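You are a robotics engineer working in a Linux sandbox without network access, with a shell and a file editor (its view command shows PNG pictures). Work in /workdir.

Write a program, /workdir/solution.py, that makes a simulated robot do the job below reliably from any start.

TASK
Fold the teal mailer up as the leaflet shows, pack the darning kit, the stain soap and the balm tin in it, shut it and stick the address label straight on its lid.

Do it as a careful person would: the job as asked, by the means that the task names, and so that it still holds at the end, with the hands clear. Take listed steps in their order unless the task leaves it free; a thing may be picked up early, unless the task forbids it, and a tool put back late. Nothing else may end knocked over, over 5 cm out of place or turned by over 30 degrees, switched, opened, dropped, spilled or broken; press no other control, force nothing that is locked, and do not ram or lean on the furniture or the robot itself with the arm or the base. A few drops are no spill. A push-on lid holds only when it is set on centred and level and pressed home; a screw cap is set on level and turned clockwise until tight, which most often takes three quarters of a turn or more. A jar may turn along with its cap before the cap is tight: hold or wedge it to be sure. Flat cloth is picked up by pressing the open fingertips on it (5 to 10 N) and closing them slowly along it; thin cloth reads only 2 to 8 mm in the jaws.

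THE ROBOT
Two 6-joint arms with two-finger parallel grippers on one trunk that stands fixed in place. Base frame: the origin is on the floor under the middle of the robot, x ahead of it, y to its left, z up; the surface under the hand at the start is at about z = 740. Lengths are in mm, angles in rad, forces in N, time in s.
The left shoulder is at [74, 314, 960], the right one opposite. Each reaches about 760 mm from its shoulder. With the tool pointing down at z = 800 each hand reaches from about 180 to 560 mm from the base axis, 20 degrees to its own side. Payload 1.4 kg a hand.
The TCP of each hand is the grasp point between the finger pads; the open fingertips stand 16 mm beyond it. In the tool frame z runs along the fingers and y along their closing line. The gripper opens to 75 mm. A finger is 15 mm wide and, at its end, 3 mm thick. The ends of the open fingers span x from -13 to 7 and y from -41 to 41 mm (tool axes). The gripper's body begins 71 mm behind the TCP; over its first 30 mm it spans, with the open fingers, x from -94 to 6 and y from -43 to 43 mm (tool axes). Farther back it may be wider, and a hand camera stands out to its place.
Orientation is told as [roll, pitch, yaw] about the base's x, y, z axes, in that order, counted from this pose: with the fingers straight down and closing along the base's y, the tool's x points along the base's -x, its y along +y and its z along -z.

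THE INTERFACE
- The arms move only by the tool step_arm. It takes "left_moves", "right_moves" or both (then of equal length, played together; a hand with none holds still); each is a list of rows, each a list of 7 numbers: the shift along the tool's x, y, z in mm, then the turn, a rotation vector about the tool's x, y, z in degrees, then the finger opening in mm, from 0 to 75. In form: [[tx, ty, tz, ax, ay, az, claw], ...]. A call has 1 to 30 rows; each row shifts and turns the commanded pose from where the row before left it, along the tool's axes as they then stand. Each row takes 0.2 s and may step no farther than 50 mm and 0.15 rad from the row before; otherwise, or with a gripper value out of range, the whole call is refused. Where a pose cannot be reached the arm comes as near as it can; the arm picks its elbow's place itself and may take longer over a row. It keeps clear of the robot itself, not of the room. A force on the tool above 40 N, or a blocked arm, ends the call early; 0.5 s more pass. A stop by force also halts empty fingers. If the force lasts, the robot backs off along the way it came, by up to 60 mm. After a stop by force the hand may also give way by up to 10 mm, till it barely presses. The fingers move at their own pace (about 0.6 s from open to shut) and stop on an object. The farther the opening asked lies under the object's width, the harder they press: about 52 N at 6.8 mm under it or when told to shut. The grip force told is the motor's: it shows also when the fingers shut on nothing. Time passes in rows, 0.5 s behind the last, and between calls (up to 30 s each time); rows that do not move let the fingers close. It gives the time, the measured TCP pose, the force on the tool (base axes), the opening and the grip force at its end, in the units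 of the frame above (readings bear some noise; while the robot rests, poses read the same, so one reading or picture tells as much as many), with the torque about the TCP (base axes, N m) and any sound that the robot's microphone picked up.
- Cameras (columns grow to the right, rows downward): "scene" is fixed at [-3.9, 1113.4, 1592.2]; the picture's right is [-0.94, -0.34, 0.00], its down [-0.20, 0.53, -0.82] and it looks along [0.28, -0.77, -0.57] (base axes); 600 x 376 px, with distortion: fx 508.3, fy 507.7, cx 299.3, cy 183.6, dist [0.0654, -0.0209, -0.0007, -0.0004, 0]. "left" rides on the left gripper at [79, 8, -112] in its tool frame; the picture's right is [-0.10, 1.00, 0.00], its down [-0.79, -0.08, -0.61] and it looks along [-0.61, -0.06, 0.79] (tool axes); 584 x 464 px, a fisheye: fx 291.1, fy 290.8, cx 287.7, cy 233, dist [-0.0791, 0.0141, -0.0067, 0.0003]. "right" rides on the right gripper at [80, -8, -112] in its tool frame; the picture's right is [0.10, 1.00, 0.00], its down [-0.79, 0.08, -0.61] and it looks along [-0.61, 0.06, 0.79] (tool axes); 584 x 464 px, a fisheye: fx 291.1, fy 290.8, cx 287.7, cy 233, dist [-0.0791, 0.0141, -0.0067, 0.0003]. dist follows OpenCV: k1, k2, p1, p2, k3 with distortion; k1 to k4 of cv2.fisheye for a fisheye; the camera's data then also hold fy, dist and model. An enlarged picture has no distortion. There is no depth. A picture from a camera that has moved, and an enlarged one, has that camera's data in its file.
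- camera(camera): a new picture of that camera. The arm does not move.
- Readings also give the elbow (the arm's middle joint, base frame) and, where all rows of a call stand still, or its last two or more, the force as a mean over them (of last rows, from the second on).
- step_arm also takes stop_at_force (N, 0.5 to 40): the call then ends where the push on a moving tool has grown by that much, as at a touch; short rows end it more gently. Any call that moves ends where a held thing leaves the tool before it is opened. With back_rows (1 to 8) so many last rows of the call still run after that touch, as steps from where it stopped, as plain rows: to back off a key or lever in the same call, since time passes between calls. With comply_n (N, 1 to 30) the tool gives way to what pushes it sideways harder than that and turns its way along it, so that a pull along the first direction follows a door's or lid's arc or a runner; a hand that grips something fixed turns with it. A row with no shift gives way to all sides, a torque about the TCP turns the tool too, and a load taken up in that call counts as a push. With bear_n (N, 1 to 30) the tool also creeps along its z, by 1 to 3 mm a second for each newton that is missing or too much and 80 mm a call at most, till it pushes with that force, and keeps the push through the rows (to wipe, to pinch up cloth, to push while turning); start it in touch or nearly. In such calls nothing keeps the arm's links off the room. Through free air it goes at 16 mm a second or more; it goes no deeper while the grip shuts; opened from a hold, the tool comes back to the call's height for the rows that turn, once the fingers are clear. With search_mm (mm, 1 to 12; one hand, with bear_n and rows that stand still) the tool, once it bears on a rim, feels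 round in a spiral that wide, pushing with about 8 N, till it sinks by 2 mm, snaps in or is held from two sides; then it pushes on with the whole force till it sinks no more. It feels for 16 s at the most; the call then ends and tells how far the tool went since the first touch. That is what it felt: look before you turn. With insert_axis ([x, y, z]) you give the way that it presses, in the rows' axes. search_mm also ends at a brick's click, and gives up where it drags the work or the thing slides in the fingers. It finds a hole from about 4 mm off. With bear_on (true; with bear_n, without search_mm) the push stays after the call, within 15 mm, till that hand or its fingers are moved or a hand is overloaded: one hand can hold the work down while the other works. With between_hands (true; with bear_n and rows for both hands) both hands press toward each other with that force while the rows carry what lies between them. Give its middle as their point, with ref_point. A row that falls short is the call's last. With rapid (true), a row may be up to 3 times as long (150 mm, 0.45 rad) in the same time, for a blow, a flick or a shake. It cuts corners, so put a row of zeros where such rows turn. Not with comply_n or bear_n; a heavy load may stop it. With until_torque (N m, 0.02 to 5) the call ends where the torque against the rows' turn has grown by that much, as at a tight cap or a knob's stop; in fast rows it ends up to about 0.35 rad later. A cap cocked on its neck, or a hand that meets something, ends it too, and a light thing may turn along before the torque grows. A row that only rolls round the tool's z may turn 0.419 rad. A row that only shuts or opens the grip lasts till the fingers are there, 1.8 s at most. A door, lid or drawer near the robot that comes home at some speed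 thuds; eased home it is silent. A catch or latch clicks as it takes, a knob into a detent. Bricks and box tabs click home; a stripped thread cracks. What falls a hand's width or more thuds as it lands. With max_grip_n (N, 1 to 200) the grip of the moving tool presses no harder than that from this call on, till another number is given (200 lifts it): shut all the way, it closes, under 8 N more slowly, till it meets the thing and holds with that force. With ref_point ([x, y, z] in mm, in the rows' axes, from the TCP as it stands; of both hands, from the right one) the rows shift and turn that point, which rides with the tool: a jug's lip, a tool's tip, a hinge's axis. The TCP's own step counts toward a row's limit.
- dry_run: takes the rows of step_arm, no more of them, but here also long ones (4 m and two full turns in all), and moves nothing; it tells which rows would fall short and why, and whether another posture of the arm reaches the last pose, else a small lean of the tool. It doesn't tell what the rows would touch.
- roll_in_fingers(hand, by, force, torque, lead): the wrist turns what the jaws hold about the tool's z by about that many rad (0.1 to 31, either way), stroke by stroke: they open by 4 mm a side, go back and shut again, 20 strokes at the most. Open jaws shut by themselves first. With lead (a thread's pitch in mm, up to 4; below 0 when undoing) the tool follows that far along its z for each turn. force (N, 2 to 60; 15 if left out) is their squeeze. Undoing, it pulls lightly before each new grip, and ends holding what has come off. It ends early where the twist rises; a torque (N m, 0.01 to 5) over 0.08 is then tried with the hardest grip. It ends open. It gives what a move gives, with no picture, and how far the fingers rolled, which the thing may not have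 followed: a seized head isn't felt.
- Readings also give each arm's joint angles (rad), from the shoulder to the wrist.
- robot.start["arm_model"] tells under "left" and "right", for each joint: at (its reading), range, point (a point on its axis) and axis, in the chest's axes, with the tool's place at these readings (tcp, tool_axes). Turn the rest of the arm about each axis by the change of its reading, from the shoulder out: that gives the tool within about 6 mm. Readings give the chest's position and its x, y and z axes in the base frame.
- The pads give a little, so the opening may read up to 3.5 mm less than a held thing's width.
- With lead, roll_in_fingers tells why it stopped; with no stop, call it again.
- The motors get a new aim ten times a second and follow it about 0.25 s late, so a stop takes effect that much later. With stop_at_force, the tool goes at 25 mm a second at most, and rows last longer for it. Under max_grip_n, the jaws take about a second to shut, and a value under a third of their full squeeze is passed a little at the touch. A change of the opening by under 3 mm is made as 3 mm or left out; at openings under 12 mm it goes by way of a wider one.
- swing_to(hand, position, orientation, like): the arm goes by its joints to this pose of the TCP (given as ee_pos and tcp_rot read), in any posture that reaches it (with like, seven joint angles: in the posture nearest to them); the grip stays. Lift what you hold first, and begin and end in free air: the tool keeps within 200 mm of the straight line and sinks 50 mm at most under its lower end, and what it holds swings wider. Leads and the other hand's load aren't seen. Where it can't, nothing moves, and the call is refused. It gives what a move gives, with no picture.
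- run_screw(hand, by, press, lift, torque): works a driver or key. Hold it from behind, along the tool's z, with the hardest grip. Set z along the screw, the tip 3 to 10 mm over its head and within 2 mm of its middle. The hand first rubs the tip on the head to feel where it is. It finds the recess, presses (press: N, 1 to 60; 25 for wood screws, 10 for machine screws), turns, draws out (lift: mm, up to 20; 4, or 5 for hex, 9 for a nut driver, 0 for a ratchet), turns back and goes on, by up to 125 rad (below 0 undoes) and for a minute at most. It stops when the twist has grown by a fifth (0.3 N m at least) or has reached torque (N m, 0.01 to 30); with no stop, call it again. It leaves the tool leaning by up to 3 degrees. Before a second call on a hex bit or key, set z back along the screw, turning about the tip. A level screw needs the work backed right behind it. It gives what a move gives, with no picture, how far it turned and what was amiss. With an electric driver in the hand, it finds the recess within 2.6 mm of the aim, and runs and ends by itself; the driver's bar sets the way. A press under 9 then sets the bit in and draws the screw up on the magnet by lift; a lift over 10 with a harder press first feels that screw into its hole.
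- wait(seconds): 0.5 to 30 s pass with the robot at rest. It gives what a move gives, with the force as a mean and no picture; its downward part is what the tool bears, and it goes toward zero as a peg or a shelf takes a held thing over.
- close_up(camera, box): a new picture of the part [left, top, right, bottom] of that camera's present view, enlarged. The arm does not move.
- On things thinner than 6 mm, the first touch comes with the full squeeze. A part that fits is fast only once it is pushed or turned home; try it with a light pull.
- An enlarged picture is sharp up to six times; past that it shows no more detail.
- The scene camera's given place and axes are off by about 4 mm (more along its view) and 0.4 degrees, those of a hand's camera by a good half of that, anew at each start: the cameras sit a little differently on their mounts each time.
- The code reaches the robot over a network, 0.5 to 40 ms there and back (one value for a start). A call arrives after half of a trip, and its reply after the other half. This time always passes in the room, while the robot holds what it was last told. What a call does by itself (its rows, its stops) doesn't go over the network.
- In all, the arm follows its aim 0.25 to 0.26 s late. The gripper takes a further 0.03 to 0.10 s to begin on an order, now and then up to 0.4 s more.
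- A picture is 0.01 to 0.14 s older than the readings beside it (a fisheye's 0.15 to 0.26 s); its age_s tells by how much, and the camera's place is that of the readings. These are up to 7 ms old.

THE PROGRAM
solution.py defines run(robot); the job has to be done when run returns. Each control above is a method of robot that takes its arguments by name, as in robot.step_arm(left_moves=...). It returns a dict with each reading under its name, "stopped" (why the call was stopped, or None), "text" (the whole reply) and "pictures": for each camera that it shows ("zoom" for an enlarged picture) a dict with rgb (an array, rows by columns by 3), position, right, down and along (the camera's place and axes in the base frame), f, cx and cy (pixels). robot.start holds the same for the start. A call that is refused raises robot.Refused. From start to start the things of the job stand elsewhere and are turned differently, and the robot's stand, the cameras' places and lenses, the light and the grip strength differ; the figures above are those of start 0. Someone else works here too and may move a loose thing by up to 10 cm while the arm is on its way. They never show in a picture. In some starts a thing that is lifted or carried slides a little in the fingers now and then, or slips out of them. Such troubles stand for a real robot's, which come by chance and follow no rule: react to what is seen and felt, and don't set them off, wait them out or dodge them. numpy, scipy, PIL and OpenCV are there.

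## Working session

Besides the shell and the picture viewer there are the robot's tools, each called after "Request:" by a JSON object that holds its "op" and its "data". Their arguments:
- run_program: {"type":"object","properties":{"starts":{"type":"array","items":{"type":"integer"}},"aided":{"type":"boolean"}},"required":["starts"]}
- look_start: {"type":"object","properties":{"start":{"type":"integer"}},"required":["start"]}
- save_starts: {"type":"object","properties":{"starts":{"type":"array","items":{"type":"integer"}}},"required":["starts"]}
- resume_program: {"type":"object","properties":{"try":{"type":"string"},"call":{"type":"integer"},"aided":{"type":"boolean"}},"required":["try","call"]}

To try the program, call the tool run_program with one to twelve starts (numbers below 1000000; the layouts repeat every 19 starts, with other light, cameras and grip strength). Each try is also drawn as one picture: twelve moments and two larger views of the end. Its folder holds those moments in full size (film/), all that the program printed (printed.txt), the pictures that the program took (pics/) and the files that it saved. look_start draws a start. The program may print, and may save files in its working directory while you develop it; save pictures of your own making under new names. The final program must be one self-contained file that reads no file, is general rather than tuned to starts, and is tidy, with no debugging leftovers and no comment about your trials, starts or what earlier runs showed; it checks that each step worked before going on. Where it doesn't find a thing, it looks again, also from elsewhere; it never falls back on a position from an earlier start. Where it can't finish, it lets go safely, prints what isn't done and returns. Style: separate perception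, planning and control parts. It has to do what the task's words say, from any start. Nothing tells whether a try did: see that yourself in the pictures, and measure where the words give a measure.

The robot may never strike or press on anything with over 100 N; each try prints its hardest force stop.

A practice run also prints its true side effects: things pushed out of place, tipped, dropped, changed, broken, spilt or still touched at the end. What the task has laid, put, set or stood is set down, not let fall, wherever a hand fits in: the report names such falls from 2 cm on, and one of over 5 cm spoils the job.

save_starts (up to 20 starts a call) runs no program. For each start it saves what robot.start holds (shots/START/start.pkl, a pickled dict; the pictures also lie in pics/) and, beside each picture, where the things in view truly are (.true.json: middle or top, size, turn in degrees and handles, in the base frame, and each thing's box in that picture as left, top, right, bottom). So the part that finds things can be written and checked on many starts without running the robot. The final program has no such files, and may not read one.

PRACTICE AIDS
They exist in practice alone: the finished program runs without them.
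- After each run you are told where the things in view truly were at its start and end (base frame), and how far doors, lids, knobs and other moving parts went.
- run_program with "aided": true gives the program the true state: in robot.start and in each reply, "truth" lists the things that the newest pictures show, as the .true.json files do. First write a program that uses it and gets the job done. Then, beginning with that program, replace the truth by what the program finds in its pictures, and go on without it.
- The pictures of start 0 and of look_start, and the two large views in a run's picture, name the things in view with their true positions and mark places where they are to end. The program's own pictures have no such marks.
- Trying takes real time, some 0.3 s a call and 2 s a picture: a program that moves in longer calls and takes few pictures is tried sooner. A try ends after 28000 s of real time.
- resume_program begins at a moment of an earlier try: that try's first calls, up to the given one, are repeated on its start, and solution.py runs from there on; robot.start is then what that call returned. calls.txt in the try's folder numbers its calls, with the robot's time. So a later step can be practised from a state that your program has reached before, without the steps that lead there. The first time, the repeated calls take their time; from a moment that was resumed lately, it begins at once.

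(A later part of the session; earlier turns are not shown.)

```bash
cd /workdir; ls; ls src exp; wc -l src/*.py exp/*.py; cat solution.py
```

```text
exp
fake.py
fit0.py
fit1.py
fit2.py
g1.py
g2.py
last.sh
lay.py
pics
rect.py
runs
shots
solution.py
src
start0
t.out
t.py
t2.py
tile.py
v
exp:
__pycache__
cal.pkl
calib.pkl
calposes.pkl
clear.py
gen.py
mkcal.py
off.py
sc.py
sh.py
sk.py
st.py
x0.py
x1.py

src:
__pycache__
arms.py
camera.py
geom.py
mailer.py
  205 src/arms.py
   74 src/camera.py
  167 src/geom.py
   44 src/mailer.py
  109 exp/clear.py
   27 exp/gen.py
   19 exp/mkcal.py
    9 exp/off.py
  117 exp/sc.py
   58 exp/sh.py
  106 exp/sk.py
  162 exp/st.py
   41 exp/x0.py
   99 exp/x1.py
 1237 total
import sys; sys.path.insert(0,'/workdir/exp')
from sk import *
def run(robot):
    x=X(robot); h='right'
    if FAKE:
        x.goal=G=pose((401,59,740),rot(EZ,9)); jump(x,left=G@dgrip('left'),right=G@dgrip(h,-20,15,22))
    x.pic("scene",[200,150,400,330]); M=x.M()
    x.go(h,Way(x[h].pose),rest=1); x.say('pinch',h,M)
    for g in (25,14,8):
        x.go(h,Way(),rest=4,max_grip_n=g); x.say('grip %d %.1f'%(g,x.reply[h+'_grasp_force']),h,M); print(sounds(x))
    x.go(h,Way(shifted(x[h].aim,(0,0,-10)),push=(0,0,-14)),rest=3); x.say('down',h,M); print(sounds(x))
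    x.go(h,Way(x[h].pose,push=(0,0,0)),rest=1); x.Mw=M@pose((0,side(h)*(side(h)*apply(inv(M)@x[h].pose,(0,0,10))[1]-99.5),0))
    x.go(h,Way(opening=30),rest=3,max_grip_n=200); x.say('open',h,M); print(sounds(x)); mark(x,'rolled')
    k_home(x,h)
```

```bash
cd /workdir; cat src/geom.py src/camera.py src/arms.py src/mailer.py
```

```text
import numpy as np
from scipy.spatial.transform import Rotation

DOWN = np.diag([-1.0, 1.0, -1.0])
EX, EY, EZ = np.eye(3)


def vec(*a):
    return np.array(a, float)


def unit(v):
    return np.asarray(v, float) / np.linalg.norm(v)


def rot(axis, deg):
    return Rotation.from_rotvec(unit(axis) * np.radians(deg)).as_matrix()


def rotvec(R):
    return Rotation.from_matrix(R).as_rotvec()


def exp_rot(w):
    a = np.sqrt(w[0] ** 2 + w[1] ** 2 + w[2] ** 2)
    K = np.array([[0, -w[2], w[1]], [w[2], 0, -w[0]], [-w[1], w[0], 0]])
    if a < 1e-9:
        return np.eye(3) + K
    return np.eye(3) + np.sin(a) / a * K + (1 - np.cos(a)) / a ** 2 * K @ K


def pose(p=(0, 0, 0), R=None):
    T = np.eye(4)
    T[:3, 3] = p
    if R is not None:
        T[:3, :3] = R
    return T


def inv(T):
    return pose(-T[:3, :3].T @ T[:3, 3], T[:3, :3].T)


def apply(T, P):
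    return np.asarray(P, float) @ T[:3, :3].T + T[:3, 3]


def shifted(T, d):
    return pose(T[:3, 3] + d, T[:3, :3])


def hinge(point, axis, deg):
    R = rot(axis, deg)
    return pose(np.asarray(point, float) - R @ point, R)


def blend(A, B, s):
    w = rotvec(A[:3, :3].T @ B[:3, :3])
    return pose(A[:3, 3] + s * (B[:3, 3] - A[:3, 3]), A[:3, :3] @ exp_rot(s * w))


def gap(A, B):
    """Distance (mm) and angle (degrees) between two poses."""
    return (np.linalg.norm(A[:3, 3] - B[:3, 3]),
            np.degrees(np.linalg.norm(rotvec(A[:3, :3].T @ B[:3, :3]))))


def heading(T):
    return np.degrees(np.arctan2(T[1, 0], T[0, 0]))


def wrap(deg, period=360.0):
    return (deg + period / 2) % period - period / 2


def tool_axes(along, camera_side):
    """Tool orientation from the fingers' direction and the side on which the camera rides."""
    z = unit(along)
    x = unit(np.asarray(camera_side, float) - z * (z @ camera_side))
    return np.column_stack([x, np.cross(z, x), z])


def from_rpy(rpy):
    return Rotation.from_euler('xyz', rpy).as_matrix() @ DOWN


def to_rpy(R):
    return Rotation.from_matrix(R @ DOWN).as_euler('xyz')


class Chain:
    """Forward and inverse kinematics of one arm, from the model that the robot tells."""
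    USED = [0, 1, 3, 4, 5, 6]

    def __init__(self, model, chest):
        def pick(key):
            return np.array(model[key], float)[self.USED]
        self.at, self.range = pick('at'), pick('range')
        self.point = pick('point') + chest
        self.axis = pick('axis') / np.linalg.norm(pick('axis'), axis=1)[:, None]
        axes = Rotation.from_matrix(np.array(model['tool_axes']).T).as_matrix()
        self.home = pose(np.array(model['tcp']) + chest, axes)

    def solve(self, T):
        """Joint angles for pose T in closed form (limits not applied), or None where it is too far."""
        P, A = self.point, self.axis
        z0, z = self.home[:3, 2], T[:3, 2]
        wrist0 = P[5] + z0 * (z0 @ (P[4] - P[5]))
        wrist = apply(T @ inv(self.home), wrist0)
        out0 = np.cross(A[1], EZ)
        out0 *= np.sign(out0 @ (wrist0 - P[0]))
        out = unit((wrist - P[0]) * (1, 1, 0))

        def planar(v, ahead=out0):
            return complex(v @ ahead, v[2])
        upper, fore, hand = planar(P[2] - P[1]), planar(P[3] - P[2]), planar(wrist0 - P[3])
        pitch = np.angle(planar(z, out) / planar(z0))
        span = planar(wrist - P[0], out) - planar(P[1] - P[0]) - hand * np.exp(1j * pitch)
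        c = (abs(upper) ** 2 + abs(span) ** 2 - abs(fore) ** 2) / (2 * abs(upper) * abs(span))
        if abs(c) > 1:
            return None
        elbow = abs(upper) * np.exp(1j * (np.angle(span) + np.arccos(c)))
        turns = np.diff([0, np.angle(elbow / upper), np.angle((span - elbow) / fore), pitch])
        side = np.cross(out0, EZ)
        change = np.zeros(6)
        change[0] = np.arctan2(np.cross(out0, out)[2], out0 @ out) * A[0][2]
        change[1:4] = turns * np.sign(A[1:4] @ side)
        rest = exp_rot(-side * pitch) @ exp_rot(-A[0] * change[0]) @ T[:3, :3]
        change[4] = np.arctan2(np.cross(z0, rest[:, 2]) @ A[4], z0 @ rest[:, 2])
        x0, x = self.home[:3, 0], exp_rot(-A[4] * change[4]) @ rest[:, 0]
        change[5] = np.arctan2(np.cross(x0, x) @ A[5], x0 @ x)
        middle = self.range.mean(1)
        return middle + wrap(self.at + change - middle, 2 * np.pi)

    def frames(self, q):
        """Tool pose, and a point on and the direction of each joint's axis."""
        R, t = np.eye(3), np.zeros(3)
        points, axes = np.empty((6, 3)), np.empty((6, 3))
        for i in range(6):
            points[i], axes[i] = R @ self.point[i] + t, R @ self.axis[i]
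            R = R @ exp_rot(self.axis[i] * (q[i] - self.at[i]))
            t = points[i] - R @ self.point[i]
        return pose(t, R) @ self.home, points, axes

    def fk(self, q):
        return self.frames(q)[0]

    def jacobian(self, q):
        T, points, axes = self.frames(q)
        return T, np.vstack([np.cross(axes, T[:3, 3] - points).T, axes.T])

    def ik(self, T, q0, steps=40):
        """Joint angles (limits not applied) nearest to q0 for pose T, and the remaining error."""
        q = np.array(q0, float)
        weight = vec(1, 1, 1, 200, 200, 200)
        for _ in range(steps):
            now, J = self.jacobian(q)
            e = np.r_[T[:3, 3] - now[:3, 3], rotvec(T[:3, :3] @ now[:3, :3].T)] * weight
            if np.linalg.norm(e) < 0.05:
                break
            J = J * weight[:, None]
            dq = np.linalg.solve(J.T @ J + 30 * np.eye(6), J.T @ e)
            q += dq * min(1.0, 0.4 / np.abs(dq).max())
        return q, np.linalg.norm(e)

    def margin(self, q):
        return min((q - self.range[:, 0]).min(), (self.range[:, 1] - q).min())
import cv2
import numpy as np
from geom import *


class View:
    """One picture with its camera: pose (x right, y down, z along) and lens."""

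    def __init__(self, data):
        self.rgb = np.ascontiguousarray(data['rgb'])
        self.height, self.width = self.rgb.shape[:2]
        axes = np.column_stack([data['right'], data['down'], data['along']])
        self.pose = pose(data['position'], Rotation.from_matrix(axes).as_matrix())
        self.f = vec(data['f'], data.get('fy', data['f']))
        self.centre = vec(data['cx'], data['cy'])
        self.fisheye = data.get('model') == 'fisheye'
        self.dist = np.array(data.get('dist', np.zeros(5)), float)

    def pixels(self, P):
        """Pixels of points given in the camera's own axes."""
        x, y, z = P[..., 0], P[..., 1], P[..., 2]
        k = self.dist
        if self.fisheye:
            r = np.hypot(x, y) + 1e-9
            t = np.minimum(np.arctan2(r, z), 1.5)
            s = t * (1 + t * t * (k[0] + t * t * (k[1] + t * t * (k[2] + t * t * k[3])))) / r
            a, b = x * s, y * s
        else:
            z = np.maximum(z, 1.0)
            a, b = x / z, y / z
            r2 = np.minimum(a * a + b * b, 1.5)
            s = 1 + r2 * (k[0] + r2 * (k[1] + r2 * k[4]))
            a, b = (a * s + 2 * k[2] * a * b + k[3] * (r2 + 2 * a * a),
                    b * s + k[2] * (r2 + 2 * b * b) + 2 * k[3] * a * b)
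        return np.stack([a, b], -1) * self.f + self.centre

    def project(self, P, camera=None):
        return self.pixels(apply(inv(self.pose if camera is None else camera), P))

    def rays(self, uv):
        """Unit directions of pixels, in the camera's own axes."""
        ab = (np.asarray(uv, float) - self.centre) / self.f
        k = self.dist
        if self.fisheye:
            r = np.linalg.norm(ab, axis=-1) + 1e-9
            t = r.copy()
            for _ in range(12):
                t = np.minimum(r / (1 + t * t * (k[0] + t * t * (k[1] + t * t * (k[2] + t * t * k[3])))), 1.5)
            return np.concatenate([ab * (np.sin(t) / r)[..., None], np.cos(t)[..., None]], -1)
        d = np.concatenate([ab, np.ones(ab.shape[:-1] + (1,))], -1)
        for _ in range(6):
            d[..., :2] += (np.asarray(uv, float) - self.pixels(d * 100)) / self.f
        return d / np.linalg.norm(d, axis=-1, keepdims=True)

    def on_plane(self, uv, z):
        d = self.rays(uv) @ self.pose[:3, :3].T
        return self.pose[:3, 3] + d * ((z - self.pose[2, 3]) / np.minimum(d[..., 2:], -1e-3))

    def inside(self, uv, border=2):
        ok = ((uv[..., 0] >= border) & (uv[..., 0] < self.width - 1 - border)
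              & (uv[..., 1] >= border) & (uv[..., 1] < self.height - 1 - border))
        if self.fisheye:
            ok &= np.linalg.norm((uv - self.centre) / self.f, axis=-1) < 0.94
        return ok


def sample(image, uv):
    """Bilinear samples of an image at an array of pixels."""
    flat = uv.reshape(-1, 2).astype(np.float32)
    count = len(flat)
    grid = np.zeros((-(-max(count, 1) // 1024) * 1024, 2), np.float32)
    grid[:count] = flat
    out = cv2.remap(image, grid.reshape(-1, 1024, 2), None, cv2.INTER_LINEAR, borderMode=cv2.BORDER_REPLICATE)
    return out.reshape((-1,) + image.shape[2:])[:count].reshape(uv.shape[:-1] + image.shape[2:])
import re
import numpy as np
from geom import *

HANDS = ('left', 'right')
TIP = 16.0


class Trouble(Exception):
    """A step did not work out."""


class Arm:
    """One arm: its readings, its commanded pose, and the calibration between read and true poses.

    The calibration holds six joint offsets (degrees), the shift and turn of the arm's foot and
    the shift and turn of the camera on its mount (mm, degrees).
    """
    SAG = np.radians([0, 0.08, 0.12, 0.3, 0, 0])
    STIFFNESS = vec(80, 80, 80, 10, 10, 10)

    def __init__(self, name, start):
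        self.name = name
        self.chain = Chain(start['arm_model'][name], np.array(start['chest position']))
        self.calibration = np.zeros(18)
        self.update(start)
        self.command, self.command_q = self.read, self.q
        self.opening = self.width
        self.push = np.zeros(3)
        self.aim = self.pose

    def update(self, reply):
        n = self.name
        self.read = pose(reply[n + '_ee_pos'], from_rpy(reply[n + '_tcp_rot']))
        self.q = self.chain.ik(self.read, np.array(reply[n + '_joint angles'])[Chain.USED], 4)[0]
        self.width = reply[n + '_gripper_width']
        self.force = np.array(reply.get(n + '_mean force', reply[n + '_wrist_force']), float)

    def sag(self, q):
        T, P, A = self.chain.frames(q)
        weights = [(12, (P[1] + P[2]) / 2), (10, (P[2] + P[3]) / 2), (4.5, (P[3] + P[4]) / 2),
                   (4, P[5]), (7, apply(T, (-40, 0, -100)))]
        torque = np.zeros(6)
        for j in (1, 2, 3):
            for w, c in weights[j - 1:]:
                torque[j] += w * (A[j][1] * (c - P[j])[0] - A[j][0] * (c - P[j])[1]) / 1000
        return self.SAG * torque

    def foot(self, c):
        p = self.chain.point[0]
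        R = exp_rot(np.radians(c[9:12]))
        return pose(p - R @ p + c[6:9], R)

    def true_at(self, q, calibration=None, sag=None):
        c = self.calibration if calibration is None else calibration
        return self.foot(c) @ self.chain.fk(q + np.radians(c[:6]) + (self.sag(q) if sag is None else sag))

    def joints_for(self, T, seed):
        """Motor angles that put the tool truly at T, and what is left of the error."""
        c = self.calibration
        offset = np.radians(c[:6])
        q, error = self.chain.ik(inv(self.foot(c)) @ T, seed + offset)
        return q - offset - self.sag(q), error

    @property
    def pose(self):
        return self.true_at(self.q)

    def lead(self, q, push):
        """How far the motors' aim has to lead for the fingertips to exert a force."""
        T, J = self.chain.jacobian(q)
        return J.T @ np.r_[push, np.cross(TIP * T[:3, 2], push)] / 1000 / self.STIFFNESS

    def set_command(self, T):
        self.command, self.command_q = T, self.chain.ik(T, self.q)[0]
        self.push, self.aim = np.zeros(3), self.true_at(self.command_q)


class Way:
    """A waypoint: the tool's true pose, and optionally the opening and the force it exerts."""

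    def __init__(self, T=None, opening=None, push=None):
        self.T, self.opening, self.push = T, opening, push

    def after(self, last):
        return Way(last.T if self.T is None else self.T, last.opening if self.opening is None else self.opening,
                   last.push if self.push is None else np.array(self.push, float))


class Mover:
    """Moves the hands along true poses in the base frame."""

    def __init__(self, robot, start):
        self.robot = robot
        self.arms = {h: Arm(h, start) for h in HANDS}
        self.reply = start

    def __getitem__(self, hand):
        return self.arms[hand]

    def take(self, reply):
        self.reply = reply
        for arm in self.arms.values():
            arm.update(reply)

    def steps(self, paths, speed, turn):
        """Rows of (motor angles, waypoint) through the waypoints, of which each hand has equally many."""
        rows = {h: [] for h in paths}
        at = {h: Way(self[h].aim, self[h].opening, self[h].push) for h in paths}
        q = {h: self[h].command_q for h in paths}
        for k in range(len(next(iter(paths.values())))):
            to = {h: (p[k] if isinstance(p[k], Way) else Way(p[k])).after(at[h]) for h, p in paths.items()}
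            seconds = max(max(gap(at[h].T, to[h].T) / vec(speed, turn)) for h in paths)
            seconds = max([seconds] + [np.linalg.norm(to[h].push - at[h].push) / 20 for h in paths]
                          + [abs(to[h].opening - at[h].opening) / 70 for h in paths])
            n = max(1, int(np.ceil(seconds * 5 - 0.01)))
            for h in paths:
                a, b = at[h], to[h]
                for s in np.arange(1, n + 1) / n:
                    way = Way(blend(a.T, b.T, s), a.opening + s * (b.opening - a.opening), a.push + s * (b.push - a.push))
                    q[h], error = self[h].joints_for(way.T, q[h])
                    if error > 1 or self[h].chain.margin(q[h]) < 0:
                        raise Trouble(f'the {h} hand cannot reach {np.round(way.T[:3, 3])} {np.round(q[h], 2)}')
                    rows[h].append((q[h] + self[h].lead(q[h], way.push), way))
            at = to
        return rows

    def refined(self, rows):
        """The rows, with those split that step farther than the robot allows."""
        out = {h: [] for h in rows}
        last = {h: self[h].command_q for h in rows}
        for row in zip(*rows.values()):
            row = dict(zip(rows, row))
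            n = 1 + int(max(max(gap(self[h].chain.fk(last[h]), self[h].chain.fk(q)) / vec(46, 8.2))
                            for h, (q, _) in row.items()))
            for h, (q, way) in row.items():
                out[h] += [(last[h] + (q - last[h]) * (i + 1) / n, way) for i in range(n)]
                last[h] = q
        return out

    def play(self, rows, rest=0, **options):
        """Sends the rows; tells whether all of them ran."""
        rows = {h: r + r[-1:] * rest for h, r in rows.items()}
        while len(next(iter(rows.values()))):
            rows = self.refined(rows)
            part = {h: r[:30] for h, r in rows.items()}
            poses = {h: [self[h].command] + [self[h].chain.fk(q) for q, _ in r] for h, r in part.items()}
            moves = {}
            for h, P in poses.items():
                steps = [inv(A) @ B for A, B in zip(P, P[1:])]
                moves[h + '_moves'] = [[*np.round(D[:3, 3], 4).tolist(),
                                        *np.round(np.degrees(rotvec(D[:3, :3])), 4).tolist(),
                                        round(float(way.opening), 1)] for D, (_, way) in zip(steps, part[h])]
            self.take(self.robot.step_arm(**moves, **options))
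            stopped = self.reply['stopped'] or ''
            if 'left the tool' in stopped:
                done = int(re.search(r'row (\d+)', stopped).group(1))
                print('   RESUME', stopped)
                for h in poses:
                    self[h].set_command(self[h].read)
                rows = {h: r[min(done, len(r) - 1):] for h, r in rows.items()}
                continue
            if stopped or 'out of reach' in self.reply['text']:
                print('   STOP', self.reply['stopped'], [l for l in self.reply['text'].split('\n') if 'out of reach' in l])
                for h, P in poses.items():
                    self[h].set_command(self[h].read if 'now the measured' in stopped else nearest_on_path(P, self[h].read))
                return False
            for h, r in part.items():
                arm, (q, way) = self[h], r[-1]
                arm.command, arm.command_q = poses[h][-1], q
                arm.aim, arm.opening, arm.push = way.T, way.opening, way.push
            rows = {h: r[30:] for h, r in rows.items()}
        return True

    def move(self, speed=150, turn=36, rest=0, left=None, right=None, **options):
        """Straight lines through true poses, at speed (mm/s) and turn (degrees/s) at the most."""
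        paths = {h: p if isinstance(p, list) else [p] for h, p in (('left', left), ('right', right)) if p is not None}
        return self.play(self.steps(paths, speed, turn), rest, **options)

    def go(self, hand, path, **options):
        return self.move(**{hand: path}, **options)

    def swing(self, rest=0, **targets):
        """Joint-space move to motor angles."""
        n = 1
        for h, q in targets.items():
            q0 = self[h].command_q
            P = [self[h].chain.fk(q0 + (q - q0) * s) for s in np.linspace(0, 1, 11)]
            d, a = np.array([gap(A, B) for A, B in zip(P, P[1:])]).max(0) * 10
            n = max(n, int(max(d / 42, a / 7.8)) + 1)
        rows = {h: [self[h].command_q + (q - self[h].command_q) * (i + 1) / n for i in range(n)]
                for h, q in targets.items()}
        return self.play({h: [(q, Way(self[h].true_at(q), self[h].opening, np.zeros(3))) for q in qs]
                          for h, qs in rows.items()}, rest)


def nearest_on_path(poses, T):
    best = None
    for A, B in zip(poses, poses[1:]):
        for s in np.linspace(0, 1, 9):
            P = blend(A, B, s)
            d, a = gap(P, T)
            if best is None or d * d + a * a < best[0]:
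                best = d * d + a * a, P
    return best[1]
import numpy as np
from geom import *

TABLE = 740.0
CARD = 3.0
SIDE = {'left': 1, 'right': -1}


def both_halves(half):
    return half + [(x, -y) for x, y in half[::-1]]


def cut_pattern():
    """The blank's panels: name -> (parent, point on the crease, its axis, outline), in the flat blank's frame."""
    ear = [(65.5, 100), (66, 155), (70, 159), (113, 159), (127, 133), (129, 100)]
    panels = {
        'base': (None, (0, 0), EY, both_halves([(-64, 103), (64, 103)])),
        'front': ('base', (-64, 0), EY, both_halves([(-121, 0), (-124, 7), (-131, 10), (-131, 100), (-64, 100)])),
        'back': ('base', (64, 0), -EY, both_halves([(64, 100), (132.5, 100)])),
        'lid': ('back', (132.5, 0), -EY, both_halves([(132.5, 92), (255, 92)])),
        'tuck': ('lid', (255, 0), -EY, both_halves([(255, 87), (296, 87), (310, 81), (316, 67)])),
    }
    for side, s in SIDE.items():
        for name, parent, y, outline in (
                ('front ear', 'front', 100, [(-x, y) for x, y in ear]),
                ('back ear', 'back', 100, ear),
                ('wing', 'lid', 92, [(134, 92), (138, 107), (150, 123), (170, 139.5), (186, 149.5), (227, 150), (248, 92)]),
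                ('outer', 'base', 103, [(-64, 103), (-64, 171), (64, 171), (64, 103)]),
                ('top', side + ' outer', 171, [(-62, 171), (-62, 178), (62, 178), (62, 171)]),
                ('inner', side + ' top', 178, [(-60, 178), (-58, 242.6), (58, 242.6), (60, 178)])):
            panels[f'{side} {name}'] = (parent, (0, s * y), s * EX, [(x, s * y) for x, y in outline])
    return {name: (parent, vec(*point, CARD / 2), axis, np.array([(*p, CARD / 2) for p in outline], float))
            for name, (parent, point, axis, outline) in panels.items()}


PANELS = cut_pattern()


def panel_pose(name, folds):
    """Where the folds (degrees, by panel) take a panel of the flat blank."""
    parent, point, axis, _ = PANELS[name]
    if parent is None:
        return np.eye(4)
    return panel_pose(parent, folds) @ hinge(point, axis, folds.get(name, 0.0))
```

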